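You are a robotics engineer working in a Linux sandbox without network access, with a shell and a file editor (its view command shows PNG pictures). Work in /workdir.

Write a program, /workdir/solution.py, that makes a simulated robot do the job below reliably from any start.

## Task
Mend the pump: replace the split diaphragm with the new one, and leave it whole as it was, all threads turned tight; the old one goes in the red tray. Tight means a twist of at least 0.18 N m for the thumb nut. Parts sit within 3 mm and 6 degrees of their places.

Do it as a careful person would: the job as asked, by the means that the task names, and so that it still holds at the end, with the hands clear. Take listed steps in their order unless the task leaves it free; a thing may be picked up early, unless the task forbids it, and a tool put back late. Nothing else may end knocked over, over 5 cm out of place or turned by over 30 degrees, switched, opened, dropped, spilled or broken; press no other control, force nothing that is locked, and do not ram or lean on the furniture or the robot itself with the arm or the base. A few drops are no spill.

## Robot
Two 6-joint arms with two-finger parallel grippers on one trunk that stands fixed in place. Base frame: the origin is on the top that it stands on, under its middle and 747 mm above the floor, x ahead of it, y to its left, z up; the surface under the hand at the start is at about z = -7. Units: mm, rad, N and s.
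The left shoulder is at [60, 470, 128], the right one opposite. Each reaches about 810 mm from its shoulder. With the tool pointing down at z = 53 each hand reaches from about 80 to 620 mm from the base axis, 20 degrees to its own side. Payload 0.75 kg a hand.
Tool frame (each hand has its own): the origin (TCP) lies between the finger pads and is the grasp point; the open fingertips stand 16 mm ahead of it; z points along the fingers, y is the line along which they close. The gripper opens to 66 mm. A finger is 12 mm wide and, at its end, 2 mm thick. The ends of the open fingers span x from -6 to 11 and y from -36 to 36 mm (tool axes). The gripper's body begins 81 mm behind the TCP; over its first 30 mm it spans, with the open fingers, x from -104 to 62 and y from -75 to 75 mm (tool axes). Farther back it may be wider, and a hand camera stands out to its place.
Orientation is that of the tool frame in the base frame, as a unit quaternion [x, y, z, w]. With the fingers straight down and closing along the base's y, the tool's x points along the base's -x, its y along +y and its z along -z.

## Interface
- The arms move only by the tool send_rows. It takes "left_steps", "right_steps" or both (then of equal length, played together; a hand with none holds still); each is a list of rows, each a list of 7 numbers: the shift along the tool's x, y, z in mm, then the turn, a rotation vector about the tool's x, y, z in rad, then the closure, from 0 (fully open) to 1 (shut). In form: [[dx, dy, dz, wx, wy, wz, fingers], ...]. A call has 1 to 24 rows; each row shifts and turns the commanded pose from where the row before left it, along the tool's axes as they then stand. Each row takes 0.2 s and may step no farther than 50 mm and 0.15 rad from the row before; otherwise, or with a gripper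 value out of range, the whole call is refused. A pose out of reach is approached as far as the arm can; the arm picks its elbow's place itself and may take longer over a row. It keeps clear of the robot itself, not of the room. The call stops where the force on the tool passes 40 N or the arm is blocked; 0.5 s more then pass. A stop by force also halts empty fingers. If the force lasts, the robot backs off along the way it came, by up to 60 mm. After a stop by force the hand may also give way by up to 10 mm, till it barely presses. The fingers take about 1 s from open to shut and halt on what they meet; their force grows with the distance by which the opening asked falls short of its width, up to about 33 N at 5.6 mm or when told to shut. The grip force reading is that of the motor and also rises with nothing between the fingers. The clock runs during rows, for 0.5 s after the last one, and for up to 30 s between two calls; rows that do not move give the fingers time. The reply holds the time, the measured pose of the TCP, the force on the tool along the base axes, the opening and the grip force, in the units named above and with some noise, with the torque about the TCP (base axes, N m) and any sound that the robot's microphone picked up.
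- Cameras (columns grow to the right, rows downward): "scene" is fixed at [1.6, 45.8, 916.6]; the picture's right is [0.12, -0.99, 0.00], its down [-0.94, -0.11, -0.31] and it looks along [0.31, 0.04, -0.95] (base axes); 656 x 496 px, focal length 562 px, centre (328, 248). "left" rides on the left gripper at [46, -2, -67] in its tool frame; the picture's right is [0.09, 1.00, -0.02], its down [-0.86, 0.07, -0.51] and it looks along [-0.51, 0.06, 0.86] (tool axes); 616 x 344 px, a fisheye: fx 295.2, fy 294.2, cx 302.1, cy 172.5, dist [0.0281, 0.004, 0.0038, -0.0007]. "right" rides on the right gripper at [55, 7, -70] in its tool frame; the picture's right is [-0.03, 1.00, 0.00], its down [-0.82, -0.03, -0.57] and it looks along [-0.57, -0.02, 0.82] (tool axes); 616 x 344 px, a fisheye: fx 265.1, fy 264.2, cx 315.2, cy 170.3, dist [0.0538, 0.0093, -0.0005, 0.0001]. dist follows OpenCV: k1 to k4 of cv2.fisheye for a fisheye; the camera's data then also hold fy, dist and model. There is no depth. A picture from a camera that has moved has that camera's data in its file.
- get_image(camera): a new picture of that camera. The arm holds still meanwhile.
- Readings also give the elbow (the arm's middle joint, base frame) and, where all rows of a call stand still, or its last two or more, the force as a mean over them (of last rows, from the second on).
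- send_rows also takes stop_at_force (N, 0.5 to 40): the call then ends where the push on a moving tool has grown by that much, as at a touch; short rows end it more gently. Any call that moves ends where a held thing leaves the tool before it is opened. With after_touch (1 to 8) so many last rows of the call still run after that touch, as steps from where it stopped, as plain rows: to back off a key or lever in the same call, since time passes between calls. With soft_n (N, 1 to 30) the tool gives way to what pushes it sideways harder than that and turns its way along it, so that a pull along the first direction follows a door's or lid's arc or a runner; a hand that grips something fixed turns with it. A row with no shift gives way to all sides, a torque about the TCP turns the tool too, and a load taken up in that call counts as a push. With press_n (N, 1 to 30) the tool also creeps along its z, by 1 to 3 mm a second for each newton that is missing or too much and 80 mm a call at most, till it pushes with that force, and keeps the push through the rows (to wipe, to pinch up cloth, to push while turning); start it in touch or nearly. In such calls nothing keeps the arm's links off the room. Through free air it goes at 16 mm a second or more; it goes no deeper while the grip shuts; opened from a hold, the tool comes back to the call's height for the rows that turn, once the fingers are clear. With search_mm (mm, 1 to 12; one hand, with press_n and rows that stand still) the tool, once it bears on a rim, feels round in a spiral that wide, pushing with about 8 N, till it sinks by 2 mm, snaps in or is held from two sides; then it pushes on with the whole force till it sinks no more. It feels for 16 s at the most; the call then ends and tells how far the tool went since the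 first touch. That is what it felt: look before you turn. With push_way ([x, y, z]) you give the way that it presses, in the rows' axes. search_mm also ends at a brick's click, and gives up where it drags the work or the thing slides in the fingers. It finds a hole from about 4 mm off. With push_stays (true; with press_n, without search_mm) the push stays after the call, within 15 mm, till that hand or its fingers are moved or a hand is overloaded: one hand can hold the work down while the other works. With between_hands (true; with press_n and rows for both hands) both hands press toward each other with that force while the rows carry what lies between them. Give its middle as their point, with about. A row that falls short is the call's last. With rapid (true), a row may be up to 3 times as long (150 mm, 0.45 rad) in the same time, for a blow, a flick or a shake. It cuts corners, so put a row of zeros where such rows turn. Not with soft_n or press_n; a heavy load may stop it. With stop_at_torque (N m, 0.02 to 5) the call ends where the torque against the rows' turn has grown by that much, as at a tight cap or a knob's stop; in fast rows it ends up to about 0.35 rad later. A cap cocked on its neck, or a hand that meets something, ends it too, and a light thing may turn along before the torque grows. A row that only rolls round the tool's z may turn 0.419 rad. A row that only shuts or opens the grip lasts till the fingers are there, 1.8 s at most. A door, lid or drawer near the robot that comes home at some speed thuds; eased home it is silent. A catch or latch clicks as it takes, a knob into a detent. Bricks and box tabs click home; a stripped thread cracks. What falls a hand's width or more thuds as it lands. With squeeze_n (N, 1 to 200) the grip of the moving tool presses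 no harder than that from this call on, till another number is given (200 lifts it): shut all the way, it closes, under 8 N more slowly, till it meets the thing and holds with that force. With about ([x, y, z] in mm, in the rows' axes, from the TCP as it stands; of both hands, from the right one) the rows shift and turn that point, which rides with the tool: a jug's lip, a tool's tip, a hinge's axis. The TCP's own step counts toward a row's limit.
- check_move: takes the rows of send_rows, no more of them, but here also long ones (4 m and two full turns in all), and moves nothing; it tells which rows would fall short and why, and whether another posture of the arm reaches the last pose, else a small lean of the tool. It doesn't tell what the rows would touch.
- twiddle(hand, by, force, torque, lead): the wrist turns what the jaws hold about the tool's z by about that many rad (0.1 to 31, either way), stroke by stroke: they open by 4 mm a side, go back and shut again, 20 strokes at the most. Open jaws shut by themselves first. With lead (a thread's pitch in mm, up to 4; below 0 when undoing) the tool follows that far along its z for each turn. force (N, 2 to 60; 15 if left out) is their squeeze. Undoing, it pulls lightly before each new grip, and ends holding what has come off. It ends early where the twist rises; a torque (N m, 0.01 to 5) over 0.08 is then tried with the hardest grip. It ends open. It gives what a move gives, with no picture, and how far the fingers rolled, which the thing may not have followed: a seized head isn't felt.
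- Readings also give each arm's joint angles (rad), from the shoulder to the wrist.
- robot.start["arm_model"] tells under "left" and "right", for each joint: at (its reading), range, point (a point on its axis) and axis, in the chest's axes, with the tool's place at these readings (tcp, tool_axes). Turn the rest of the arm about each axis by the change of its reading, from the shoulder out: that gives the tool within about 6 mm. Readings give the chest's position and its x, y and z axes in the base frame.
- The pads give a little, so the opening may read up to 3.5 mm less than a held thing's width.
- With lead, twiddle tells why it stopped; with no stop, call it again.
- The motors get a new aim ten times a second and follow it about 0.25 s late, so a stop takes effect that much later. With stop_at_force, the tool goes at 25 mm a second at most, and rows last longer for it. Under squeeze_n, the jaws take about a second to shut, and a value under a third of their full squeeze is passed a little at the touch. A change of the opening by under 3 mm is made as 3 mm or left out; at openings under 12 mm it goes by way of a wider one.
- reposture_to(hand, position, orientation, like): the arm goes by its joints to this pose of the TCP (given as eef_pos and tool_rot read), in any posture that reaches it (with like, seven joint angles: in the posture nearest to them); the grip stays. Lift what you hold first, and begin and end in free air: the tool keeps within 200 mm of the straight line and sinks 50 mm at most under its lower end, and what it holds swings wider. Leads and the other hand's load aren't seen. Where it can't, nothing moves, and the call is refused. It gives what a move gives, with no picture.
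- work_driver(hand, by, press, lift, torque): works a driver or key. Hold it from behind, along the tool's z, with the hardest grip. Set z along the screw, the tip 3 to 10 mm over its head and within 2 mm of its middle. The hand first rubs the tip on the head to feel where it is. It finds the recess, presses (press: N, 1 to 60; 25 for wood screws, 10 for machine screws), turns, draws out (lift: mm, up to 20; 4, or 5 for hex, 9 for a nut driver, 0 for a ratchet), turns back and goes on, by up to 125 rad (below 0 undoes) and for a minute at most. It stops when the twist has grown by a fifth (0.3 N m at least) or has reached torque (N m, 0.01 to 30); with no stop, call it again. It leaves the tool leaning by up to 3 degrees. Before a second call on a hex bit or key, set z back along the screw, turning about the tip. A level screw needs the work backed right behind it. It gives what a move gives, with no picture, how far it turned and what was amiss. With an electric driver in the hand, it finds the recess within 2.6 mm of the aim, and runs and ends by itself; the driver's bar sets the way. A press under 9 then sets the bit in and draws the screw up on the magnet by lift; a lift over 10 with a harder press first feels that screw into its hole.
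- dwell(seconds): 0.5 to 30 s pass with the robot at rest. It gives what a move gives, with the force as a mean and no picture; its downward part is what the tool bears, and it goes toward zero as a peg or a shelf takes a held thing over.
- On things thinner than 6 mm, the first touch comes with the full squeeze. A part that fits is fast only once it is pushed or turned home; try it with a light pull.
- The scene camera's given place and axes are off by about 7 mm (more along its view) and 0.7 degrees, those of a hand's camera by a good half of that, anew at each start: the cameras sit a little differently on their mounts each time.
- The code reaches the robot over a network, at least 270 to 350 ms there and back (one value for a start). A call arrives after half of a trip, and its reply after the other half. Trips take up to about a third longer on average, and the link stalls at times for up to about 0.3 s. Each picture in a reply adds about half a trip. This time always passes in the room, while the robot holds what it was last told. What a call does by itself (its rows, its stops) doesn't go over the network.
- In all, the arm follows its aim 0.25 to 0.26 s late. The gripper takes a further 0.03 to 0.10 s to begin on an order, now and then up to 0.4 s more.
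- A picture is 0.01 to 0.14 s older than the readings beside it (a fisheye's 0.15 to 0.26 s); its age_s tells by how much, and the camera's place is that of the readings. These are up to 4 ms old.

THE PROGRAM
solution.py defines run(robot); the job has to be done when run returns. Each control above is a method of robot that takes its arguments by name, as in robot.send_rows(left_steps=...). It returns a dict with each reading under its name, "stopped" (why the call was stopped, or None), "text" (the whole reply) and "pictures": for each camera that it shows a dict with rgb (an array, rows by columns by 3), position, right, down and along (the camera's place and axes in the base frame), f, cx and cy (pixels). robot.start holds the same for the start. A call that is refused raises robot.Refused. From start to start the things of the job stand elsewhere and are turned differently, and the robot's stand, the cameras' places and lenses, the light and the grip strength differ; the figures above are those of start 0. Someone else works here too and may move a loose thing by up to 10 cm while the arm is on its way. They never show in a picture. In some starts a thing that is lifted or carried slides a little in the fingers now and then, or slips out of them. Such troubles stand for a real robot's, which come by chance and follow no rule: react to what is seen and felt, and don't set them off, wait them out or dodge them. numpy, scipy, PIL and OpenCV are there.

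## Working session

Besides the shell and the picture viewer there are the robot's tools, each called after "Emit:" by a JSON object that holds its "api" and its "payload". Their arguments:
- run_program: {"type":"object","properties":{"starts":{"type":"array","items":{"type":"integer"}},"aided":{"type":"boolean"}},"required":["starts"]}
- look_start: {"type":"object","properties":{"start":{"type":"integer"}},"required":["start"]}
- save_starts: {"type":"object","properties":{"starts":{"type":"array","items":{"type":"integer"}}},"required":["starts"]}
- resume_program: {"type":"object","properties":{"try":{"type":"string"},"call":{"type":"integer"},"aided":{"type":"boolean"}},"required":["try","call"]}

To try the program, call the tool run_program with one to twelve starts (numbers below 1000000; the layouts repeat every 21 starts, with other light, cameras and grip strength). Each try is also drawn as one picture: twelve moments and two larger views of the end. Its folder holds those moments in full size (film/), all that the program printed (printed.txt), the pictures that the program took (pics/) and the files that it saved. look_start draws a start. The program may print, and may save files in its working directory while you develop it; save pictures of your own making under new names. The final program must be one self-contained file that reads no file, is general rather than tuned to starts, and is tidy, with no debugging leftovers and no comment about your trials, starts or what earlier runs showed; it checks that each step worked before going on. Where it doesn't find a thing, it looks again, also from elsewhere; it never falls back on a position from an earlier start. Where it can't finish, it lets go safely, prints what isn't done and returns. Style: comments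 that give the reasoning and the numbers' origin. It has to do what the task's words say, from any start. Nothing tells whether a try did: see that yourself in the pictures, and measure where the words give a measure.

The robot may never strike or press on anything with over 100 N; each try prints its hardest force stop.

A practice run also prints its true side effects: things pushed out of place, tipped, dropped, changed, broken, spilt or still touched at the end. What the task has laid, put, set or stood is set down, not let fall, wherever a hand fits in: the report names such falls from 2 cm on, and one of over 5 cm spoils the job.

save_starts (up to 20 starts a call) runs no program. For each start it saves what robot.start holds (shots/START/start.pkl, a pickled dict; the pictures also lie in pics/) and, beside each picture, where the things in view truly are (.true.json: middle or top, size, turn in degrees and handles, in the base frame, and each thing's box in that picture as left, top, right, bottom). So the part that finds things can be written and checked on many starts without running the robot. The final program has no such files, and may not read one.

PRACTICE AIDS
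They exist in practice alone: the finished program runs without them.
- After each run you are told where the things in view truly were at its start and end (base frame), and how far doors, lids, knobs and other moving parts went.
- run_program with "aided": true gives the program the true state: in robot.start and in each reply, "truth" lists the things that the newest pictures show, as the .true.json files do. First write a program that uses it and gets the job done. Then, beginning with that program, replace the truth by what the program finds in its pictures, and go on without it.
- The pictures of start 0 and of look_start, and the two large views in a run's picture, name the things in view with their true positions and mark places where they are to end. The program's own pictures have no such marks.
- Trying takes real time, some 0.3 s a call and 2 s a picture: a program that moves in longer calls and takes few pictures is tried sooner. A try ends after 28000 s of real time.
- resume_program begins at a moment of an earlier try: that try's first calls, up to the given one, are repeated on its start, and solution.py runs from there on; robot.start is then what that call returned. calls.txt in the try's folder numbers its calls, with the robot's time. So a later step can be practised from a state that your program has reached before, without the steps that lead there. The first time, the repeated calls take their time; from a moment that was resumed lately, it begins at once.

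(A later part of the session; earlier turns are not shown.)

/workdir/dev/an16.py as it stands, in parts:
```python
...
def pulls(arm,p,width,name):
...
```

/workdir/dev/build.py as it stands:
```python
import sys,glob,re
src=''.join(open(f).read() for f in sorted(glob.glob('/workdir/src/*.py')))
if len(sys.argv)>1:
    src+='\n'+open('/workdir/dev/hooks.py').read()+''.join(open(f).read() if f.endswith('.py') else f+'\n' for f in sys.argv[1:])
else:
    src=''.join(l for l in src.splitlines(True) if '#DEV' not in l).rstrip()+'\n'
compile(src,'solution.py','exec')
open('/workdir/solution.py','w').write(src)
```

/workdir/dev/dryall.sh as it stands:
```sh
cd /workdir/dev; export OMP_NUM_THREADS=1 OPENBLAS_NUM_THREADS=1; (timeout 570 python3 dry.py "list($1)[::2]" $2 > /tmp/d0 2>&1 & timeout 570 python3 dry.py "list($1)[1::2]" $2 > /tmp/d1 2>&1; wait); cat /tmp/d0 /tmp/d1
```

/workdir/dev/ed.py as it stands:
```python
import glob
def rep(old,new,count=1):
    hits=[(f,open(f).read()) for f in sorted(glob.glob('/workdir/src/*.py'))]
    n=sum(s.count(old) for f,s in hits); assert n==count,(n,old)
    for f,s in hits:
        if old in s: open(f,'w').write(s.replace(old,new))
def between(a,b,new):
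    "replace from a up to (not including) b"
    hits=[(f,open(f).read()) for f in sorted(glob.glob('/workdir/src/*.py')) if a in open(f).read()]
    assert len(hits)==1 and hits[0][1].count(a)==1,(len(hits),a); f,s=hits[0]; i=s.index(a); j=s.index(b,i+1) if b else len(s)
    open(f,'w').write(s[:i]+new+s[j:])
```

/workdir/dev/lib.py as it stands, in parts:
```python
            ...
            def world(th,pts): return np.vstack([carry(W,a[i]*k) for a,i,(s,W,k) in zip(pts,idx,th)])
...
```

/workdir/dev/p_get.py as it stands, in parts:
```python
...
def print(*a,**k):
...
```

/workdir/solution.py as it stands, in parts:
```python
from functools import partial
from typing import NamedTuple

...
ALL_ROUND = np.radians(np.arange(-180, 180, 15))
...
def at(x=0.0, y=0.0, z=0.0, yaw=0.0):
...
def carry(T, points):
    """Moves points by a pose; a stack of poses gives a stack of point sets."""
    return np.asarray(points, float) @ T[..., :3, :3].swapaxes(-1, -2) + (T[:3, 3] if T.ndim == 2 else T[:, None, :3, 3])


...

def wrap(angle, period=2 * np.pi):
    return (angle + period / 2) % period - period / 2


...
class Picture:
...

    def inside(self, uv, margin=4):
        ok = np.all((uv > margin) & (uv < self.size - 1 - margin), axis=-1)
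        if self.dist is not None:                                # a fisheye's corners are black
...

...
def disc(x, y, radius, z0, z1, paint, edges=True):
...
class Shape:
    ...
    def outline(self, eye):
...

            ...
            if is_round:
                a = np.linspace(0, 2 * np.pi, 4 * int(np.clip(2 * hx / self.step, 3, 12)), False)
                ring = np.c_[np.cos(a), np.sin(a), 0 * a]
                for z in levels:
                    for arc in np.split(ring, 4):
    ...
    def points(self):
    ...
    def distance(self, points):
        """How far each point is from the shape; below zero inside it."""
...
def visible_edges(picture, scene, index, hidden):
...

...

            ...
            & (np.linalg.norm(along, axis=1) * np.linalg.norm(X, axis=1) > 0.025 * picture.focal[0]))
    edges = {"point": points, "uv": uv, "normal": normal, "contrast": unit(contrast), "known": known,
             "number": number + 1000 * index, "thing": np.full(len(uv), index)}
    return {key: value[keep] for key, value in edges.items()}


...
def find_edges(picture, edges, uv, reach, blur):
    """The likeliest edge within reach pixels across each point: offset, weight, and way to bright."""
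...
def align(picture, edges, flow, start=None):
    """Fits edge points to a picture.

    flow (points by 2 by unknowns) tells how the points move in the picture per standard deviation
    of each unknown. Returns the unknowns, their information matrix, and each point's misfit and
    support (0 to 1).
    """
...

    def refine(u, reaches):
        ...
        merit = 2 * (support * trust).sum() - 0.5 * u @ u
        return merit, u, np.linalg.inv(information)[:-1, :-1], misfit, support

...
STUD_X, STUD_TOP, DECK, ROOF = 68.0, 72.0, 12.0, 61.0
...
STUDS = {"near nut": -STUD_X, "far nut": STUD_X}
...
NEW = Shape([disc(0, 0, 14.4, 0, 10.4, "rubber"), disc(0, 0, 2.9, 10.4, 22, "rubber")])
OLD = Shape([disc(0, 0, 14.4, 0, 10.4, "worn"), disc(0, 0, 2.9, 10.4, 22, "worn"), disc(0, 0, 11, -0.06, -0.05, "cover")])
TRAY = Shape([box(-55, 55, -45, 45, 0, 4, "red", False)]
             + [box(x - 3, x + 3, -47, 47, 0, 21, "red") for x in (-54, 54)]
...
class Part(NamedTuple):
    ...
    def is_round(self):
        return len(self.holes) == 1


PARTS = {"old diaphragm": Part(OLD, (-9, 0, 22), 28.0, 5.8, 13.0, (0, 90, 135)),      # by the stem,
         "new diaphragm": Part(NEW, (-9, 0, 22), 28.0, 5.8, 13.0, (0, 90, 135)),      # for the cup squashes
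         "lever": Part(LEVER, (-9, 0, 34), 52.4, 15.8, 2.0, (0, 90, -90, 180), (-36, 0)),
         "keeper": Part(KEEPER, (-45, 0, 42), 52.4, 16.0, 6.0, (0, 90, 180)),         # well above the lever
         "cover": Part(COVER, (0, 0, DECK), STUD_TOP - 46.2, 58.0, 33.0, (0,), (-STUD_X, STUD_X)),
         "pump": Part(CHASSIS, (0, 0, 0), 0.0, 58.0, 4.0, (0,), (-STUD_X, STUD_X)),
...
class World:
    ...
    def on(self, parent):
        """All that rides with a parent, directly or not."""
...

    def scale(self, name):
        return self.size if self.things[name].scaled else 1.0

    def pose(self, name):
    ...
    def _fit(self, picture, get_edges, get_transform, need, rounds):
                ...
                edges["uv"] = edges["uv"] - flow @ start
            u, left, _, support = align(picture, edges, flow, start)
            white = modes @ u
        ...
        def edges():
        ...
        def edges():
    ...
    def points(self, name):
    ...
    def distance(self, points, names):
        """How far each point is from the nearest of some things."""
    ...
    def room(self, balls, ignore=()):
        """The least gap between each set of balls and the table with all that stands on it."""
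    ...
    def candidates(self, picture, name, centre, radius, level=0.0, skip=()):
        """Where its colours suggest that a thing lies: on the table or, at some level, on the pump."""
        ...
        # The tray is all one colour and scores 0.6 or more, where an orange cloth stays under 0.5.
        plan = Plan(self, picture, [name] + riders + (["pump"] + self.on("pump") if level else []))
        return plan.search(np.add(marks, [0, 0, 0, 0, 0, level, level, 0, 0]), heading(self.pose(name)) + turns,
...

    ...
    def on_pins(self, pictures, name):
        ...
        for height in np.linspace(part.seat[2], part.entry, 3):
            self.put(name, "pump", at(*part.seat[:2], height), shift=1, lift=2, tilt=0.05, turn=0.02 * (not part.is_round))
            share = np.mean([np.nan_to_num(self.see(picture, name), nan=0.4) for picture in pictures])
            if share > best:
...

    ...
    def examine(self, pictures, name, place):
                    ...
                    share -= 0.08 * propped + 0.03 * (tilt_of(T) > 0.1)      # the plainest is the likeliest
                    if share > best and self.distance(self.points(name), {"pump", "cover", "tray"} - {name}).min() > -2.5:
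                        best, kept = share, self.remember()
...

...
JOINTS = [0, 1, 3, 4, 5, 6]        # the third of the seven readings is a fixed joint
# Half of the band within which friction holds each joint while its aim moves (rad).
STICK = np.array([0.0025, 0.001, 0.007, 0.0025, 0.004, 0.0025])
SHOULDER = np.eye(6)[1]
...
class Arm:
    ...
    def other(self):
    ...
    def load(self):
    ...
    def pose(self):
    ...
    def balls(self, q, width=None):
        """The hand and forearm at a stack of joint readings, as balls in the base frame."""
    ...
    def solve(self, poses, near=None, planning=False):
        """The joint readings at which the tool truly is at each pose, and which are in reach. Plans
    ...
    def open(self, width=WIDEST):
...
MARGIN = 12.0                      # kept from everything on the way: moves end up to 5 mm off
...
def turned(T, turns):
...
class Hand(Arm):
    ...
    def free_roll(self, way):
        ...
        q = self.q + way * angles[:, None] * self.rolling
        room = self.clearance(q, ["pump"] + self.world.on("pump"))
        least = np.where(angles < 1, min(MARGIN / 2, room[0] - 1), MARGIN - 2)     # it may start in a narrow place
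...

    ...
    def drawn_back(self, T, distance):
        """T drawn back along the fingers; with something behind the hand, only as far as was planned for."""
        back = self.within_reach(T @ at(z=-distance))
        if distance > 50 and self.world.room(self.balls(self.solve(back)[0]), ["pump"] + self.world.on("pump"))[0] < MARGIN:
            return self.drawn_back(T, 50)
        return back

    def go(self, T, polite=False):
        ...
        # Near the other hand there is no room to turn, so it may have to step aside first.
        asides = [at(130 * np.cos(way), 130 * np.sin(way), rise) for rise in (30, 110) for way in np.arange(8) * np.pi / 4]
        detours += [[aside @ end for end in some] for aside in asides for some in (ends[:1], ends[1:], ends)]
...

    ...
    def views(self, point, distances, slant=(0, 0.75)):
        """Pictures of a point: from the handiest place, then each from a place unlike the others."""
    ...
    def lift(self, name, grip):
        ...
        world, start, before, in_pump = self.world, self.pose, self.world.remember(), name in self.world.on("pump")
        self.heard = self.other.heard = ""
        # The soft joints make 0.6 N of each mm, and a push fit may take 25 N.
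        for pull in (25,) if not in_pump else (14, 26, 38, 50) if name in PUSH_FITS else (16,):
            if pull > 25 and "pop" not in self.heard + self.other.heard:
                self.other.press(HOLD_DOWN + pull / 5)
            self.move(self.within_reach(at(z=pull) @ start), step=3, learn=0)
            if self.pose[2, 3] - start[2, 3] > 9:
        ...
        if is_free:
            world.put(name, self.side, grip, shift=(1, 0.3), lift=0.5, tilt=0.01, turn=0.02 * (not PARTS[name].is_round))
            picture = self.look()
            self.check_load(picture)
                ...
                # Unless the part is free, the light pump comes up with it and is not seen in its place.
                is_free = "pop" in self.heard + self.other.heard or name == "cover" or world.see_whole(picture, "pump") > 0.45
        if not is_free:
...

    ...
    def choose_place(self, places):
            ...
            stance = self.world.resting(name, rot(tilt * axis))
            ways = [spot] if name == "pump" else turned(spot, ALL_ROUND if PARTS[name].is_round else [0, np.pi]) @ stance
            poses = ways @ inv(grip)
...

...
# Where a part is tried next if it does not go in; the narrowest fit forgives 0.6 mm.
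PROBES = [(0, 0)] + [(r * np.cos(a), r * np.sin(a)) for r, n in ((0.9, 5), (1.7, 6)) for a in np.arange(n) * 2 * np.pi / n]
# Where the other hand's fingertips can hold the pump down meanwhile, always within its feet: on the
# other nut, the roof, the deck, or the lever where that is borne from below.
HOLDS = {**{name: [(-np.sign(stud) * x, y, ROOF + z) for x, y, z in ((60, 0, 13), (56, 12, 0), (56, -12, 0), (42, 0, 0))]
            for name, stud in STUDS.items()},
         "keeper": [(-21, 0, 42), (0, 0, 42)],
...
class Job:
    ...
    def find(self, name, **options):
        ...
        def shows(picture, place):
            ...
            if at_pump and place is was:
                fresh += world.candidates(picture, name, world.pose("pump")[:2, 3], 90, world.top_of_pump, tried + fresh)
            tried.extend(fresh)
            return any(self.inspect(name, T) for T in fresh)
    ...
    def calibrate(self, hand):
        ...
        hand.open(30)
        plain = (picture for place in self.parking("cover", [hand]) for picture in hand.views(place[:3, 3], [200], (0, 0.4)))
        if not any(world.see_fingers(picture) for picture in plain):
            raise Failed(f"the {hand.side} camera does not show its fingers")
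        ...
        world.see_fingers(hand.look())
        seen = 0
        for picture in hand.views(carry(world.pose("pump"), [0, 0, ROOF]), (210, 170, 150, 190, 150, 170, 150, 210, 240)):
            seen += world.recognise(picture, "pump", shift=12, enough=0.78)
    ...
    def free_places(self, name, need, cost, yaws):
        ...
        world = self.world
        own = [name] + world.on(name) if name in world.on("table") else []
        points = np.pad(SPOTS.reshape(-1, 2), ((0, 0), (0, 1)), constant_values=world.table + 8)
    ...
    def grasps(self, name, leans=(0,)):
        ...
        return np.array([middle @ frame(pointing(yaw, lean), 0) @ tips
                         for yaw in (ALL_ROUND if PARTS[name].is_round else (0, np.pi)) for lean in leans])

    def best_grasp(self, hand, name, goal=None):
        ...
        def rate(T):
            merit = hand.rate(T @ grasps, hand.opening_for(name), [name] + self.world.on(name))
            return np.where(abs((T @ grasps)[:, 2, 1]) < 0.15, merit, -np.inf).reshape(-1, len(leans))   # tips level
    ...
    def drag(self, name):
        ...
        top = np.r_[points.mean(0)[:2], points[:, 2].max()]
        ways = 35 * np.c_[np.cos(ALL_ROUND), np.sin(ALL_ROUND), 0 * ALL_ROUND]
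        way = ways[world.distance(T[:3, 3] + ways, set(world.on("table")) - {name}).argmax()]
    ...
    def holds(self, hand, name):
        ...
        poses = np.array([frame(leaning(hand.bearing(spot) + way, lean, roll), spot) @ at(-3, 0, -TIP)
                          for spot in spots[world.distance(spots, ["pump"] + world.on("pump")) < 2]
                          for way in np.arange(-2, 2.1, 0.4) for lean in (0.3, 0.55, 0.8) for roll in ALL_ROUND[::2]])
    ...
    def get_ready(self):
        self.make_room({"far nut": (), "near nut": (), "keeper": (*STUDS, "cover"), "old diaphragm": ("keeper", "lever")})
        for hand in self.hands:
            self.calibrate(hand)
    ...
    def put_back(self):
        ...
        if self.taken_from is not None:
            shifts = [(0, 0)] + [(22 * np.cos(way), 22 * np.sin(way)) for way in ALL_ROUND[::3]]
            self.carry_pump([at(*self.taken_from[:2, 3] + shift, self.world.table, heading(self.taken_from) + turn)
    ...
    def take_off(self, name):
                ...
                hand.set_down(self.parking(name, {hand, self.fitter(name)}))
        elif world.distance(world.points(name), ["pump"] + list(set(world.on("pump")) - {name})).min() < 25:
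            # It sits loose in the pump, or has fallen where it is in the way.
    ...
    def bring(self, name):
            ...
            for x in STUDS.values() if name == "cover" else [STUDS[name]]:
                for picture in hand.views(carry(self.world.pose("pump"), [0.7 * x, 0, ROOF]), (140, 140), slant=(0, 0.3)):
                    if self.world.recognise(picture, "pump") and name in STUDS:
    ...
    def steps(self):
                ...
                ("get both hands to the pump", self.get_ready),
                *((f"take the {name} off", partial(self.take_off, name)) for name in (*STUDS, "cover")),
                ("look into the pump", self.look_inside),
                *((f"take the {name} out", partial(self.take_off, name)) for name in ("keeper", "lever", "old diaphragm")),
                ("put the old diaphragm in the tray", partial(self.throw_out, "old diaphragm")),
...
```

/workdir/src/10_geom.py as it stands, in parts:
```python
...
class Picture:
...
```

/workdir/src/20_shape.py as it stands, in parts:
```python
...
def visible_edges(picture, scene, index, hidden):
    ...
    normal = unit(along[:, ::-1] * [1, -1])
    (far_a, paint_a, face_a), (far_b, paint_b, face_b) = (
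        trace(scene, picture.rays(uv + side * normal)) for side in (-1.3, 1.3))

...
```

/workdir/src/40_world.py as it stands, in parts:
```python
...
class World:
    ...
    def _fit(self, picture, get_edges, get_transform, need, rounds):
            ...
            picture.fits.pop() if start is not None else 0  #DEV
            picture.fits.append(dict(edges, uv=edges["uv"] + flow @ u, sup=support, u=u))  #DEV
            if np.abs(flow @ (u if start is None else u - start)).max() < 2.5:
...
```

```bash
cd /workdir && cat > /tmp/e.py <<'E'
exec(open('dev/ed.py').read())
rep('''from functools import partial
''','''"""Mends an air pump: takes it apart, swaps its split diaphragm for the new one, and closes it again.

Two thumb nuts hold the cover. Under it a red keeper holds a lever on its pin, and the lever lies over
the diaphragm's stem. The pump is light, so one hand holds it down while the other turns or pulls.

The arms are read some millimetres and degrees off, while the fits forgive under a millimetre. So
the parts' shapes are fitted to the edges in the hands' pictures, and one filter learns from these
where the things are, how they sit in the fingers, and how the arms' readings err. Each step checks
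itself by picture, touch or sound; after a mishap the things are looked for and it starts afresh.

Lengths are in mm, angles in rad, forces in N; poses are 4 x 4 matrices, in the base frame unless said.
A "share" is the part of a thing's edges that a picture shows where they should be: over about 0.7
when the thing is there, and under 0.5 when they match by chance.
"""
from functools import partial
''')
rep('''    return np.asarray(points, float) @ T[..., :3, :3].swapaxes(-1, -2) + (T[:3, 3] if T.ndim == 2 else T[:, None, :3, 3])
''','''    shift = T[:3, 3] if T.ndim == 2 else T[:, None, :3, 3]
    return np.asarray(points, float) @ T[..., :3, :3].swapaxes(-1, -2) + shift
''')
rep('''def wrap(angle, period=2 * np.pi):
    return (angle + period / 2) % period - period / 2
''','''def wrap(angle):
    return (angle + np.pi) % (2 * np.pi) - np.pi


def circle(radius, count):
    """Points spread evenly round a circle."""
    angles = np.linspace(0, 2 * np.pi, count, endpoint=False)
    return radius * np.c_[np.cos(angles), np.sin(angles)]
''')
rep('''                a = np.linspace(0, 2 * np.pi, 4 * int(np.clip(2 * hx / self.step, 3, 12)), False)
                ring = np.c_[np.cos(a), np.sin(a), 0 * a]
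''','''                ring = np.pad(circle(1, 4 * int(np.clip(2 * hx / self.step, 3, 12))), ((0, 0), (0, 1)))
''')
rep('''    def inside(self, uv, margin=4):
        ok = np.all((uv > margin) & (uv < self.size - 1 - margin), axis=-1)''','''    def inside(self, uv):
        """Which pixel places are far enough from the picture's rim to measure an edge."""
        ok = np.all((uv > 4) & (uv < self.size - 5), axis=-1)''')
rep('''"known": known,
             "number": number + 1000 * index, "thing": np.full(len(uv), index)}''','''"known": known, "number": number}''')
rep('''Returns the unknowns, their information matrix, and each point's misfit and
    support (0 to 1).''','''Returns the unknowns and their covariance.''')
rep("[:-1, :-1], misfit, support","[:-1, :-1]")
rep("u, left, _, support = align(","u, left = align(")
rep('''picture.fits.append(dict(edges, uv=edges["uv"] + flow @ u, sup=support, u=u))  #DEV''','''o_, w_, _ = find_edges(picture, edges, edges["uv"] + flow @ u, 2, 0.8); picture.fits.append(dict(edges, uv=edges["uv"] + flow @ u, sup=w_ / (1 + (o_ / 0.9) ** 2) ** 2, u=u))  #DEV''')
rep('''22, "worn"), disc(0, 0, 11, -0.06''','''22, "worn"),
             disc(0, 0, 11, -0.06''')
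rep('''shift=1, lift=2, tilt=0.05, turn=0.02 * (not part.is_round))''','''shift=1, lift=2, tilt=0.05,
                     turn=0.02 * (not part.is_round))''')
rep('''                    if share > best and self.distance(self.points(name), {"pump", "cover", "tray"} - {name}).min() > -2.5:''',
'''                    sunk_in = -self.distance(self.points(name), {"pump", "cover", "tray"} - {name}).min()
                    if share > best and sunk_in < 2.5:''')
rep('''        if distance > 50 and self.world.room(self.balls(self.solve(back)[0]), ["pump"] + self.world.on("pump"))[0] < MARGIN:
            return self.drawn_back(T, 50)
        return back
''','''        room = self.world.room(self.balls(self.solve(back)[0]), self.world.all_of("pump"))[0]
        return back if distance <= 50 or room > MARGIN else self.drawn_back(T, 50)
''')
rep('''    def scale(self, name):''','''    def all_of(self, name):
        return [name] + self.on(name)

    def scale(self, name):''')
rep('["pump"] + self.world.on("pump")','self.world.all_of("pump")')
rep('["pump"] + world.on("pump")','world.all_of("pump")')
rep('["pump"] + self.on("pump")','self.all_of("pump")')
rep('[name] + self.world.on(name)','self.world.all_of(name)')
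rep('[name] + world.on(name)','world.all_of(name)')
rep('["pump"] + list(set(world.on("pump")) - {name})','set(world.all_of("pump")) - {name}')
rep('''[at(130 * np.cos(way), 130 * np.sin(way), rise) for rise in (30, 110) for way in np.arange(8) * np.pi / 4]''','''[at(x, y, rise) for rise in (30, 110) for x, y in circle(130, 8)]''')
rep('''lift=0.5, tilt=0.01, turn=0.02 * (not PARTS[name].is_round))''','''lift=0.5, tilt=0.01,
                      turn=0.02 * (not PARTS[name].is_round))''')
rep('''is_free = "pop" in self.heard + self.other.heard or name''','''is_free = popped() or name''')
rep('''if pull > 25 and "pop" not in self.heard + self.other.heard:''','''if pull > 25 and not popped():''')
rep('''        self.heard = self.other.heard = ""
''','''        self.heard = self.other.heard = ""

        def popped():
            return "pop" in self.heard + self.other.heard

''')
rep('''            ways = [spot] if name == "pump" else turned(spot, ALL_ROUND if PARTS[name].is_round else [0, np.pi]) @ stance''',
'''            ways = [spot] if name == "pump" else turned(spot, PARTS[name].turns) @ stance''')
rep("for yaw in (ALL_ROUND if PARTS[name].is_round else (0, np.pi)) for lean","for yaw in PARTS[name].turns for lean")
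rep('''        return len(self.holes) == 1
''','''        return len(self.holes) == 1

    @property
    def turns(self):
        """The ways round in which it can be gripped alike."""
        return ALL_ROUND if self.is_round else (0, np.pi)
''')
rep('''PROBES = [(0, 0)] + [(r * np.cos(a), r * np.sin(a)) for r, n in ((0.9, 5), (1.7, 6)) for a in np.arange(n) * 2 * np.pi / n]''','''PROBES = [(0, 0), *circle(0.9, 5), *circle(1.7, 6)]''')
rep('''ROOF + z) for x, y, z in ((60, 0, 13)''','''ROOF + z)
                   for x, y, z in ((60, 0, 13)''')
rep('''                fresh += world.candidates(picture, name, world.pose("pump")[:2, 3], 90, world.top_of_pump, tried + fresh)''',
'''                fresh += world.candidates(picture, name, world.pose("pump")[:2, 3], 90, world.top_of_pump,
                                          tried + fresh)''')
rep('''self.parking("cover", [hand]) for picture in hand.views''','''self.parking("cover", [hand])
                 for picture in hand.views''')
rep('''        seen = 0
        for picture in hand.views(carry(world.pose("pump"), [0, 0, ROOF]), (210, 170, 150, 190, 150, 170, 150, 210, 240)):''',
'''        seen, roof = 0, carry(world.pose("pump"), [0, 0, ROOF])
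        for picture in hand.views(roof, (210, 170, 150, 190, 150, 170, 150, 210, 240)):''')
rep('''(*STUDS, "cover"), "old diaphragm": ("keeper", "lever")})''','''(*STUDS, "cover"),
                        "old diaphragm": ("keeper", "lever")})''')
rep("(140, 140), slant=(0, 0.3)):","(140, 140), (0, 0.3)):")
rep('''partial(self.take_off, name)) for name in ("keeper"''','''partial(self.take_off, name))
                  for name in ("keeper"''')
rep("shifts = [(0, 0)] + [(22 * np.cos(way), 22 * np.sin(way)) for way in ALL_ROUND[::3]]","shifts = [(0, 0), *circle(-22, 8)]            # well within the 5 cm and 30 degrees allowed")
rep("ways = 35 * np.c_[np.cos(ALL_ROUND), np.sin(ALL_ROUND), 0 * ALL_ROUND]","ways = np.pad(circle(35, 24), ((0, 0), (0, 1)))")
rep('''# Half of the band within which friction holds each joint while its aim moves (rad).
''','''# Half of the band within which friction holds each joint while its aim moves. This and the
# stiffness are measured by comparing the joints' readings with their aims, free and under load.
''')
E
python3 /tmp/e.py; python3 dev/build.py; awk 'length>120 {print FNR": "$0}' solution.py; cat > dev/unused.py <<'E'
import ast,re,collections
s=open('/workdir/solution.py').read(); t=ast.parse(s)
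cnt=collections.Counter([n.id for n in ast.walk(t) if isinstance(n,ast.Name) and isinstance(n.ctx,ast.Load)]+[n.attr for n in ast.walk(t) if isinstance(n,ast.Attribute) and isinstance(n.ctx,ast.Load)])
for n in ast.walk(t):
    if isinstance(n,(ast.FunctionDef,ast.ClassDef)) and not cnt[n.name] and not n.name.startswith('__'): print('unused def',n.name)
    if isinstance(n,ast.Attribute) and isinstance(n.ctx,ast.Store) and not cnt[n.attr]: print('unused attr',n.attr)
    if isinstance(n,ast.FunctionDef):
        L={m.id for m in ast.walk(n) if isinstance(m,ast.Name) and isinstance(m.ctx,ast.Load)}
        S={m.id for m in ast.walk(n) if isinstance(m,ast.Name) and isinstance(m.ctx,ast.Store)}|{a.arg for a in n.args.args}
        if S-L-{'_','self'}: print(n.name,S-L-{'_','self'})
for n in t.body:
    if isinstance(n,ast.Assign):
        for m in ast.walk(n.targets[0]):
            if isinstance(m,ast.Name) and not cnt[m.id]: print('unused const',m.id)
import builtins
defined={n.name for n in ast.walk(t) if isinstance(n,(ast.FunctionDef,ast.ClassDef))}|{n.id for n in ast.walk(t) if isinstance(n,ast.Name) and isinstance(n.ctx,ast.Store)}|{n.arg for n in ast.walk(t) if isinstance(n,ast.arg)}|{a.asname or a.name for n in ast.walk(t) if isinstance(n,(ast.Import,ast.ImportFrom)) for a in n.names}|set(dir(builtins))|{'error'}
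print('undefined',{n.id for n in ast.walk(t) if isinstance(n,ast.Name)}-defined)
E
python3 dev/unused.py; bash dev/dryall.sh "[1,8,5,12,0,3]" | tail -20
```

```text
visible_edges {'far_b', 'far_a'}
unused def run
search {'score'}
leaflet {'score'}
undefined set()
1 [202. 202.] -54 MOVE[212.  84.]-20 n:l49/3.7^5 f:l34/4.4^5 k:l24@-0^8 o:l23@42^8 n:l16/5.8^8 f:l31/4.2^5 MOVE[202. 202.]-54 580 162 79s
5 [338.  92.] -90 n:l32/1.8^5 f:r51/3.1^5 k:l26@0^5 o:l31@40^5 n:l50/3.7^8 f:r26/3.1^5 553 150 62s
0 [220.  36.] -74 n:l51/2.6^5 f:r13/6.0^8 k:l27@0^5 o:l22@40^8 n:l36/2.9^5 f:r50/3.4^5 537 149 76s
8 [336. 320.] -94 MOVE[200. 108.]-160 n:l41/3.9^5 f:r16/5.8^8 k:l24@0^8 o:r18@-31^5 n:l38/4.2^5 f:r26/3.7^5 MOVE[336. 320.]-94 594 164 71s
12 [282.  46.] -10 n:l40/3.1^3 f:l27/2.6^5 k:l28@-0^8 o:l29@46^5 n:l41/3.1^3 f:l26/2.6^5 541 144 72s
3 [272.  74.] -166 n:l38/4.7^5 f:r28/3.7^5 k:l34@0^5 o:l30@41^5 n:l50/4.7^5 f:r26/3.7^5 539 153 69s
```

```bash
cd /workdir && python3 - <<'E'
exec(open('dev/ed.py').read())
rep('''    (far_a, paint_a, face_a), (far_b, paint_b, face_b) = (
        trace(scene, picture.rays(uv + side * normal)) for side in (-1.3, 1.3))''','''    (paint_a, face_a), (paint_b, face_b) = (trace(scene, picture.rays(uv + side * normal))[1:] for side in (-1.3, 1.3))''')
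E
cp -r src bak/src_066; python3 dev/build.py "MAXFAIL=14"
```

```text
(no output)
```

Emit:
{"api": "run_program", "payload": {"starts": [659,693,694,695,696,697,698,699,700,701,702,703]}}

```text
start 659: the program ran to its end; ended at 1864 s after 871 calls; force stops 0; side effects: none; picture: runs/066_start659/film.png
truly, at the start (base frame, mm): air pump middle [332.0, 339.0, 25.0], turned -95.0 degrees; pump cover middle [331.0, 333.0, 26.0], turned -95.0 degrees; new diaphragm middle [185.0, 330.0, 11.0], turned -173.0 degrees; thumb nut middle [337.0, 397.0, 55.0], turned -95.0 degrees; thumb nut middle [326.0, 270.0, 56.0], turned -163.0 degrees; scrap top [229.0, 9.0, -4.0], turned 56.0 degrees; teal t-shirt middle [251.0, -331.0, 27.0], its own corners (two of the hem, then the upper outer ends) [[273.0, -392.0, -7.0], [228.0, -339.0, -7.0], [268.0, -226.0, -7.0], [292.0, -309.0, -7.0]], the middle of its top edge [274.0, -316.0, 69.0], 17% lying open; spares board middle [211.0, 354.0, -4.0], turned -90.0 degrees; air pump leaflet middle [467.0, 138.0, 125.0], turned -96.0 degrees; red tray middle [229.0, 9.0, 2.0], turned 56.0 degrees; sponge filter leaflet middle [411.0, -897.0, 125.0], turned -93.0 degrees
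truly, at the end (base frame, mm): air pump middle [329.0, 336.0, 25.0], turned -95.0 degrees; pump cover middle [330.0, 331.0, 26.0], turned -95.0 degrees; thumb nut middle [334.0, 394.0, 55.0], turned 111.0 degrees; thumb nut middle [323.0, 267.0, 55.0], turned -121.0 degrees; split diaphragm middle [235.0, 14.0, 6.0], turned 55.0 degrees; scrap top [229.0, 10.0, -4.0], turned 56.0 degrees; orange towel middle [312.0, 648.0, 13.0], its own corners [[220.0, 662.0, -7.0], [254.0, 570.0, -7.0], [322.0, 527.0, -6.0], [412.0, 720.0, -7.0]], 24% lying open; teal t-shirt middle [251.0, -331.0, 27.0], its own corners (two of the hem, then the upper outer ends) [[273.0, -392.0, -7.0], [228.0, -339.0, -7.0], [268.0, -226.0, -7.0], [292.0, -309.0, -7.0]], the middle of its top edge [274.0, -316.0, 69.0], 17% lying open; spares board middle [211.0, 354.0, -4.0], turned -90.0 degrees; temple leaflet middle [206.0, -886.0, 125.0], turned -93.0 degrees; sponge filter leaflet middle [411.0, -897.0, 125.0], turned -93.0 degrees
The pump is mended, both nuts are tight, and the old diaphragm is in the tray.

start 693: the program ran to its end; ended at 1948 s after 918 calls; force stops 1, the hardest at 44 N; side effects: none; picture: runs/066_start693/film.png
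truly, at the start (base frame, mm): air pump middle [225.0, 37.0, 27.0], turned -74.0 degrees; pump cover middle [226.0, 32.0, 27.0], turned -74.0 degrees; new diaphragm middle [301.0, 301.0, 4.0], turned 143.0 degrees; thumb nut middle [208.0, 93.0, 57.0], turned -32.0 degrees; thumb nut middle [244.0, -30.0, 58.0], turned -79.0 degrees; scrap top [379.0, -33.0, -3.0], turned 60.0 degrees; red tray middle [379.0, -33.0, 3.0], turned 60.0 degrees; spares board middle [410.0, 329.0, -3.0], turned -56.0 degrees; air pump leaflet middle [590.0, 83.0, 126.0], turned -101.0 degrees; teal t-shirt middle [294.0, -407.0, 28.0], its own corners (two of the hem, then the upper outer ends) [[305.0, -472.0, -6.0], [270.0, -411.0, -6.0], [329.0, -307.0, -6.0], [338.0, -393.0, -6.0]], the middle of its top edge [319.0, -397.0, 70.0], 17% lying open
truly, at the end (base frame, mm): air pump middle [364.0, -234.0, 27.0], turned -98.0 degrees; pump cover middle [364.0, -239.0, 27.0], turned -98.0 degrees; thumb nut middle [371.0, -177.0, 56.0], turned 37.0 degrees; thumb nut middle [354.0, -303.0, 56.0], turned 85.0 degrees; split diaphragm middle [395.0, -29.0, 7.0], turned 6.0 degrees; scrap top [398.0, -30.0, -3.0], turned 65.0 degrees; teal t-shirt middle [295.0, -408.0, 28.0], its own corners (two of the hem, then the upper outer ends) [[305.0, -472.0, -6.0], [270.0, -411.0, -6.0], [334.0, -316.0, -6.0], [338.0, -393.0, -6.0]], the middle of its top edge [319.0, -397.0, 70.0], 17% lying open; orange towel middle [527.0, 546.0, 14.0], its own corners [[439.0, 575.0, -6.0], [459.0, 478.0, -6.0], [515.0, 425.0, -4.0], [634.0, 597.0, -6.0]], 23% lying open; spares board middle [410.0, 329.0, -3.0], turned -56.0 degrees; temple leaflet middle [153.0, -945.0, 126.0], turned -103.0 degrees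; sponge filter leaflet middle [352.0, -992.0, 126.0], turned -103.0 degrees
276 something lies where the far nut was to go
280 something lies where the far nut was to go
284 something lies where the far nut was to go
288 a pose is out of reach
295 the far nut does not come down on the table
301 the right hand has run into something or lost its grip
326 the pump is not where it was
The pump is mended, both nuts are tight, and the old diaphragm is in the tray.

start 694: the program ran to its end; ended at 1707 s after 775 calls; force stops 0; side effects: none; picture: runs/066_start694/film.png
truly, at the start (base frame, mm): air pump middle [193.0, 204.0, 32.0], turned -52.0 degrees; pump cover middle [197.0, 199.0, 33.0], turned -52.0 degrees; new diaphragm middle [204.0, 479.0, 8.0], turned 135.0 degrees; thumb nut middle [156.0, 252.0, 63.0], turned 58.0 degrees; thumb nut middle [238.0, 147.0, 65.0], turned 143.0 degrees; scrap top [213.0, -28.0, 1.0], turned 173.0 degrees; teal t-shirt middle [290.0, -323.0, 32.0], its own corners (two of the hem, then the upper outer ends) [[311.0, -385.0, -2.0], [267.0, -331.0, -2.0], [307.0, -218.0, -2.0], [331.0, -301.0, -2.0]], the middle of its top edge [313.0, -309.0, 74.0], 17% lying open; spares board middle [309.0, 401.0, 1.0], turned -122.0 degrees; air pump leaflet middle [472.0, 240.0, 130.0], turned -103.0 degrees; orange towel middle [356.0, 656.0, 18.0], its own corners [[263.0, 670.0, -2.0], [300.0, 578.0, -2.0], [364.0, 535.0, 0.0], [452.0, 724.0, -2.0]], 23% lying open; sponge filter leaflet middle [447.0, -890.0, 130.0], turned -93.0 degrees
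truly, at the end (base frame, mm): air pump middle [193.0, 205.0, 32.0], turned -53.0 degrees; pump cover middle [197.0, 202.0, 33.0], turned -52.0 degrees; thumb nut middle [157.0, 254.0, 63.0], turned 37.0 degrees; thumb nut middle [238.0, 147.0, 63.0], turned 77.0 degrees; split diaphragm middle [212.0, -25.0, 12.0], turned -158.0 degrees; scrap top [212.0, -27.0, 1.0], turned 173.0 degrees; orange towel middle [356.0, 656.0, 18.0], its own corners [[263.0, 670.0, -2.0], [300.0, 578.0, -2.0], [364.0, 535.0, 0.0], [452.0, 724.0, -2.0]], 23% lying open; spares board middle [309.0, 401.0, 1.0], turned -122.0 degrees; teal t-shirt middle [290.0, -323.0, 32.0], its own corners (two of the hem, then the upper outer ends) [[311.0, -385.0, -2.0], [267.0, -331.0, -2.0], [307.0, -218.0, -2.0], [331.0, -301.0, -2.0]], the middle of its top edge [313.0, -309.0, 74.0], 17% lying open; temple leaflet middle [243.0, -878.0, 130.0], turned -93.0 degrees; sponge filter leaflet middle [447.0, -890.0, 130.0], turned -93.0 degrees; air pump leaflet middle [472.0, 240.0, 130.0], turned -103.0 degrees
The pump is mended, both nuts are tight, and the old diaphragm is in the tray.

start 695: the program ran to its end; ended at 1663 s after 746 calls; force stops 0; side effects: none; picture: runs/066_start695/film.png
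truly, at the start (base frame, mm): 
truly, at the end (base frame, mm): 
234 the far nut slipped out of the fingers
The pump is mended, both nuts are tight, and the old diaphragm is in the tray.

start 696: the program ran to its end; ended at 1539 s after 699 calls; force stops 0; side effects: none; picture: runs/066_start696/film.png
truly, at the start (base frame, mm): air pump middle [290.0, 70.0, 28.0], turned -164.0 degrees; pump cover middle [284.0, 69.0, 28.0], turned -164.0 degrees; new diaphragm middle [310.0, 224.0, 5.0], turned 176.0 degrees; thumb nut middle [346.0, 86.0, 58.0], turned -70.0 degrees; thumb nut middle [223.0, 51.0, 58.0], turned 131.0 degrees; scrap top [299.0, -142.0, -2.0], turned -5.0 degrees; red tray middle [299.0, -142.0, 4.0], turned -5.0 degrees; air pump leaflet middle [522.0, -106.0, 127.0], turned -105.0 degrees; spares board middle [503.0, 204.0, -2.0], turned 46.0 degrees; orange towel middle [509.0, 469.0, 15.0], its own corners [[420.0, 495.0, -5.0], [443.0, 399.0, -5.0], [501.0, 348.0, -3.0], [614.0, 523.0, -5.0]], 23% lying open
truly, at the end (base frame, mm): air pump middle [289.0, 70.0, 28.0], turned -158.0 degrees; pump cover middle [285.0, 67.0, 28.0], turned -158.0 degrees; thumb nut middle [344.0, 91.0, 57.0], turned -51.0 degrees; thumb nut middle [224.0, 44.0, 57.0], turned 12.0 degrees; split diaphragm middle [297.0, -139.0, 8.0], turned -142.0 degrees; scrap top [299.0, -142.0, -2.0], turned -5.0 degrees; teal t-shirt middle [308.0, -492.0, 29.0], its own corners (two of the hem, then the upper outer ends) [[321.0, -555.0, -5.0], [284.0, -497.0, -5.0], [340.0, -390.0, -5.0], [352.0, -476.0, -5.0]], the middle of its top edge [333.0, -480.0, 71.0], 17% lying open
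The pump is mended, both nuts are tight, and the old diaphragm is in the tray.

start 697: the program ran to its end; ended at 1562 s after 716 calls; force stops 0; side effects: none; picture: runs/066_start697/film.png
truly, at the start (base frame, mm): air pump middle [333.0, 75.0, 33.0], turned -81.0 degrees; pump cover middle [334.0, 68.0, 34.0], turned -81.0 degrees; new diaphragm middle [366.0, 321.0, 14.0], turned 157.0 degrees; thumb nut middle [323.0, 139.0, 67.0], turned 104.0 degrees; thumb nut middle [345.0, -3.0, 69.0], turned -66.0 degrees; scrap top [386.0, -107.0, -1.0], turned -65.0 degrees; air pump leaflet middle [522.0, 223.0, 128.0], turned -81.0 degrees; red tray middle [386.0, -107.0, 6.0], turned -65.0 degrees; spares board middle [309.0, 310.0, 0.0], turned -64.0 degrees; teal t-shirt middle [446.0, -388.0, 31.0], its own corners (two of the hem, then the upper outer ends) [[482.0, -443.0, -3.0], [426.0, -402.0, -3.0], [437.0, -282.0, -3.0], [480.0, -357.0, -3.0]], the middle of its top edge [464.0, -369.0, 72.0], 17% lying open; orange towel middle [270.0, 577.0, 17.0], its own corners [[177.0, 568.0, -3.0], [235.0, 487.0, -4.0], [308.0, 462.0, -2.0], [346.0, 667.0, -4.0]], 23% lying open
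truly, at the end (base frame, mm): air pump middle [325.0, 75.0, 33.0], turned -82.0 degrees; pump cover middle [325.0, 67.0, 34.0], turned -82.0 degrees; thumb nut middle [316.0, 140.0, 67.0], turned -5.0 degrees; thumb nut middle [335.0, -2.0, 67.0], turned 138.0 degrees; split diaphragm middle [376.0, -90.0, 11.0], turned -34.0 degrees; scrap top [387.0, -109.0, -1.0], turned -65.0 degrees; teal t-shirt middle [446.0, -388.0, 31.0], its own corners (two of the hem, then the upper outer ends) [[482.0, -443.0, -3.0], [426.0, -402.0, -3.0], [437.0, -282.0, -3.0], [480.0, -357.0, -3.0]], the middle of its top edge [464.0, -369.0, 72.0], 17% lying open; spares board middle [305.0, 309.0, 0.0], turned -64.0 degrees
The pump is mended, both nuts are tight, and the old diaphragm is in the tray.

start 698: the program ran to its end; ended at 2066 s after 1000 calls; force stops 0; side effects: none; picture: runs/066_start698/film.png
truly, at the start (base frame, mm): air pump middle [341.0, 102.0, 32.0], turned -87.0 degrees; pump cover middle [341.0, 96.0, 32.0], turned -87.0 degrees; new diaphragm middle [243.0, 258.0, 18.0], turned -120.0 degrees; thumb nut middle [338.0, 159.0, 62.0], turned 1.0 degrees; thumb nut middle [345.0, 33.0, 61.0], turned -87.0 degrees; scrap top [310.0, -89.0, 2.0], turned -39.0 degrees; red tray middle [310.0, -89.0, 9.0], turned -39.0 degrees; air pump leaflet middle [547.0, 4.0, 131.0], turned -69.0 degrees; spares board middle [225.0, 289.0, 3.0], turned -95.0 degrees; orange towel middle [306.0, 533.0, 19.0], its own corners [[213.0, 524.0, -1.0], [271.0, 443.0, -1.0], [344.0, 418.0, 1.0], [382.0, 623.0, -1.0]], 23% lying open
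truly, at the end (base frame, mm): air pump middle [339.0, 100.0, 32.0], turned -88.0 degrees; pump cover middle [340.0, 96.0, 32.0], turned -88.0 degrees; thumb nut middle [337.0, 158.0, 61.0], turned 73.0 degrees; thumb nut middle [342.0, 31.0, 61.0], turned 64.0 degrees; split diaphragm middle [297.0, -80.0, 13.0], turned -154.0 degrees; scrap top [309.0, -89.0, 2.0], turned -39.0 degrees; orange towel middle [306.0, 533.0, 19.0], its own corners [[213.0, 524.0, -1.0], [271.0, 443.0, -1.0], [344.0, 418.0, 1.0], [382.0, 623.0, -1.0]], 23% lying open; teal t-shirt middle [487.0, -431.0, 33.0], its own corners (two of the hem, then the upper outer ends) [[523.0, -485.0, 0.0], [467.0, -445.0, 0.0], [477.0, -325.0, 0.0], [521.0, -400.0, -1.0]], the middle of its top edge [505.0, -412.0, 75.0], 17% lying open; spares board middle [225.0, 289.0, 3.0], turned -95.0 degrees
255 the pump is not where it was
The pump is mended, both nuts are tight, and the old diaphragm is in the tray.

start 699: the program ran to its end; ended at 1697 s after 797 calls; force stops 0; side effects: none; picture: runs/066_start699/film.png
truly, at the start (base frame, mm): 
truly, at the end (base frame, mm): 
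The pump is mended, both nuts are tight, and the old diaphragm is in the tray.

start 700: the program ran to its end; ended at 1911 s after 901 calls; force stops 0; side effects: none; picture: runs/066_start700/film.png
truly, at the start (base frame, mm): air pump middle [265.0, 68.0, 27.0], turned -103.0 degrees; pump cover middle [263.0, 62.0, 27.0], turned -103.0 degrees; new diaphragm middle [302.0, 238.0, 4.0], turned -36.0 degrees; thumb nut middle [278.0, 125.0, 57.0], turned -103.0 degrees; thumb nut middle [249.0, 0.0, 58.0], turned -40.0 degrees; scrap top [281.0, -104.0, -3.0], turned -86.0 degrees; air pump leaflet middle [467.0, -25.0, 126.0], turned -96.0 degrees; red tray middle [281.0, -104.0, 3.0], turned -86.0 degrees; spares board middle [204.0, 292.0, -3.0], turned -75.0 degrees; orange towel middle [306.0, 538.0, 14.0], its own corners [[213.0, 548.0, -6.0], [254.0, 458.0, -6.0], [321.0, 418.0, -4.0], [399.0, 612.0, -6.0]], 23% lying open; teal t-shirt middle [288.0, -443.0, 28.0], its own corners (two of the hem, then the upper outer ends) [[312.0, -503.0, -6.0], [266.0, -452.0, -6.0], [300.0, -337.0, -6.0], [328.0, -419.0, -6.0]], the middle of its top edge [310.0, -427.0, 70.0], 17% lying open
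truly, at the end (base frame, mm): air pump middle [255.0, 70.0, 27.0], turned -97.0 degrees; pump cover middle [253.0, 64.0, 27.0], turned -97.0 degrees; thumb nut middle [262.0, 129.0, 57.0], turned -121.0 degrees; thumb nut middle [247.0, 1.0, 57.0], turned -84.0 degrees; split diaphragm middle [285.0, -103.0, 7.0], turned 145.0 degrees; scrap top [281.0, -105.0, -3.0], turned -86.0 degrees; orange towel middle [306.0, 538.0, 14.0], its own corners [[213.0, 548.0, -6.0], [254.0, 458.0, -6.0], [321.0, 418.0, -4.0], [399.0, 612.0, -6.0]], 23% lying open; teal t-shirt middle [288.0, -443.0, 28.0], its own corners (two of the hem, then the upper outer ends) [[312.0, -503.0, -6.0], [266.0, -452.0, -6.0], [300.0, -337.0, -6.0], [328.0, -419.0, -6.0]], the middle of its top edge [310.0, -427.0, 70.0], 17% lying open; spares board middle [204.0, 292.0, -3.0], turned -75.0 degrees; temple leaflet middle [268.0, -999.0, 126.0], turned -91.0 degrees
362 the old diaphragm does not come down on the table
392 the fingers have missed the old diaphragm
565 the cover is not where it was
The pump is mended, both nuts are tight, and the old diaphragm is in the tray.

start 701: the program ran to its end; ended at 1714 s after 800 calls; force stops 0; side effects: none; picture: runs/066_start701/film.png
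truly, at the start (base frame, mm): air pump middle [332.0, 339.0, 25.0], turned -95.0 degrees; pump cover middle [331.0, 333.0, 26.0], turned -95.0 degrees; new diaphragm middle [185.0, 330.0, 11.0], turned -173.0 degrees; thumb nut middle [337.0, 397.0, 55.0], turned -95.0 degrees; thumb nut middle [326.0, 270.0, 56.0], turned -163.0 degrees; scrap top [229.0, 9.0, -4.0], turned 56.0 degrees; teal t-shirt middle [251.0, -331.0, 27.0], its own corners (two of the hem, then the upper outer ends) [[273.0, -392.0, -7.0], [228.0, -339.0, -7.0], [268.0, -226.0, -7.0], [292.0, -309.0, -7.0]], the middle of its top edge [274.0, -316.0, 69.0], 17% lying open; spares board middle [211.0, 354.0, -4.0], turned -90.0 degrees; orange towel middle [313.0, 648.0, 13.0], its own corners [[220.0, 662.0, -7.0], [257.0, 570.0, -7.0], [322.0, 527.0, -5.0], [409.0, 717.0, -7.0]], 23% lying open; air pump leaflet middle [467.0, 138.0, 125.0], turned -96.0 degrees; sponge filter leaflet middle [411.0, -897.0, 125.0], turned -93.0 degrees
truly, at the end (base frame, mm): air pump middle [327.0, 337.0, 25.0], turned -95.0 degrees; pump cover middle [327.0, 332.0, 26.0], turned -95.0 degrees; thumb nut middle [331.0, 394.0, 55.0], turned 95.0 degrees; thumb nut middle [321.0, 268.0, 55.0], turned -112.0 degrees; split diaphragm middle [233.0, 9.0, 6.0], turned 59.0 degrees; scrap top [229.0, 9.0, -4.0], turned 56.0 degrees; orange towel middle [313.0, 648.0, 13.0], its own corners [[220.0, 662.0, -7.0], [257.0, 570.0, -7.0], [322.0, 527.0, -5.0], [409.0, 717.0, -7.0]], 23% lying open; teal t-shirt middle [251.0, -331.0, 27.0], its own corners (two of the hem, then the upper outer ends) [[273.0, -392.0, -7.0], [228.0, -339.0, -7.0], [268.0, -226.0, -7.0], [292.0, -309.0, -7.0]], the middle of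 its top edge [274.0, -316.0, 69.0], 17% lying open; spares board middle [211.0, 354.0, -4.0], turned -90.0 degrees; temple leaflet middle [206.0, -886.0, 125.0], turned -93.0 degrees; sponge filter leaflet middle [411.0, -897.0, 125.0], turned -93.0 degrees
The pump is mended, both nuts are tight, and the old diaphragm is in the tray.

start 702: the program ran to its end; ended at 1667 s after 733 calls; force stops 0; side effects: none; picture: runs/066_start702/film.png
truly, at the start (base frame, mm): air pump middle [159.0, 75.0, 36.0], turned -80.0 degrees; pump cover middle [160.0, 69.0, 36.0], turned -80.0 degrees; new diaphragm middle [195.0, 264.0, 18.0], turned 99.0 degrees; thumb nut middle [147.0, 140.0, 69.0], turned -80.0 degrees; thumb nut middle [172.0, -2.0, 70.0], turned -153.0 degrees; scrap top [257.0, -109.0, 1.0], turned 35.0 degrees; red tray middle [257.0, -109.0, 8.0], turned 35.0 degrees; air pump leaflet middle [468.0, 150.0, 130.0], turned -78.0 degrees; spares board middle [210.0, 258.0, 2.0], turned -104.0 degrees; orange towel middle [297.0, 515.0, 19.0], its own corners [[204.0, 517.0, -2.0], [252.0, 430.0, -2.0], [322.0, 397.0, 0.0], [383.0, 597.0, -2.0]], 23% lying open; teal t-shirt middle [367.0, -463.0, 32.0], its own corners (two of the hem, then the upper outer ends) [[397.0, -521.0, -1.0], [346.0, -474.0, -1.0], [370.0, -357.0, -1.0], [405.0, -436.0, -2.0]], the middle of its top edge [388.0, -446.0, 74.0], 17% lying open
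truly, at the end (base frame, mm): air pump middle [158.0, 78.0, 36.0], turned -82.0 degrees; pump cover middle [159.0, 72.0, 36.0], turned -82.0 degrees; thumb nut middle [149.0, 144.0, 69.0], turned 136.0 degrees; thumb nut middle [168.0, 0.0, 69.0], turned -168.0 degrees; split diaphragm middle [254.0, -107.0, 13.0], turned -51.0 degrees; scrap top [257.0, -109.0, 1.0], turned 35.0 degrees; orange towel middle [297.0, 515.0, 19.0], its own corners [[204.0, 517.0, -2.0], [252.0, 430.0, -2.0], [322.0, 397.0, 0.0], [383.0, 597.0, -2.0]], 23% lying open; teal t-shirt middle [367.0, -463.0, 32.0], its own corners (two of the hem, then the upper outer ends) [[397.0, -521.0, -1.0], [346.0, -474.0, -1.0], [370.0, -357.0, -1.0], [405.0, -436.0, -2.0]], the middle of its top edge [388.0, -446.0, 74.0], 17% lying open; spares board middle [210.0, 258.0, 2.0], turned -104.0 degrees
The pump is mended, both nuts are tight, and the old diaphragm is in the tray.

start 703: the program ran to its end; ended at 1612 s after 774 calls; force stops 0; side effects: none; picture: runs/066_start703/film.png
truly, at the start (base frame, mm): 
truly, at the end (base frame, mm): air pump middle [235.0, 138.0, 29.0], turned -94.0 degrees; pump cover middle [235.0, 134.0, 29.0], turned -94.0 degrees; thumb nut middle [239.0, 197.0, 58.0], turned -21.0 degrees; thumb nut middle [230.0, 69.0, 59.0], turned 91.0 degrees; split diaphragm middle [298.0, -102.0, 10.0], turned -58.0 degrees; scrap top [303.0, -104.0, -1.0], turned -119.0 degrees; teal t-shirt middle [320.0, -399.0, 30.0], its own corners (two of the hem, then the upper outer ends) [[334.0, -462.0, -4.0], [296.0, -404.0, -4.0], [349.0, -296.0, -4.0], [363.0, -381.0, -4.0]], the middle of its top edge [344.0, -387.0, 72.0], 17%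 lying open; orange towel middle [496.0, 566.0, 16.0], its own corners [[406.0, 591.0, -4.0], [432.0, 495.0, -4.0], [491.0, 445.0, -2.0], [600.0, 624.0, -4.0]], 23% lying open; temple leaflet middle [209.0, -944.0, 128.0], turned -100.0 degrees; sponge filter leaflet middle [411.0, -979.0, 128.0], turned -100.0 degrees
279 the cover slipped out of the fingers
The pump is mended, both nuts are tight, and the old diaphragm is in the tray.
```

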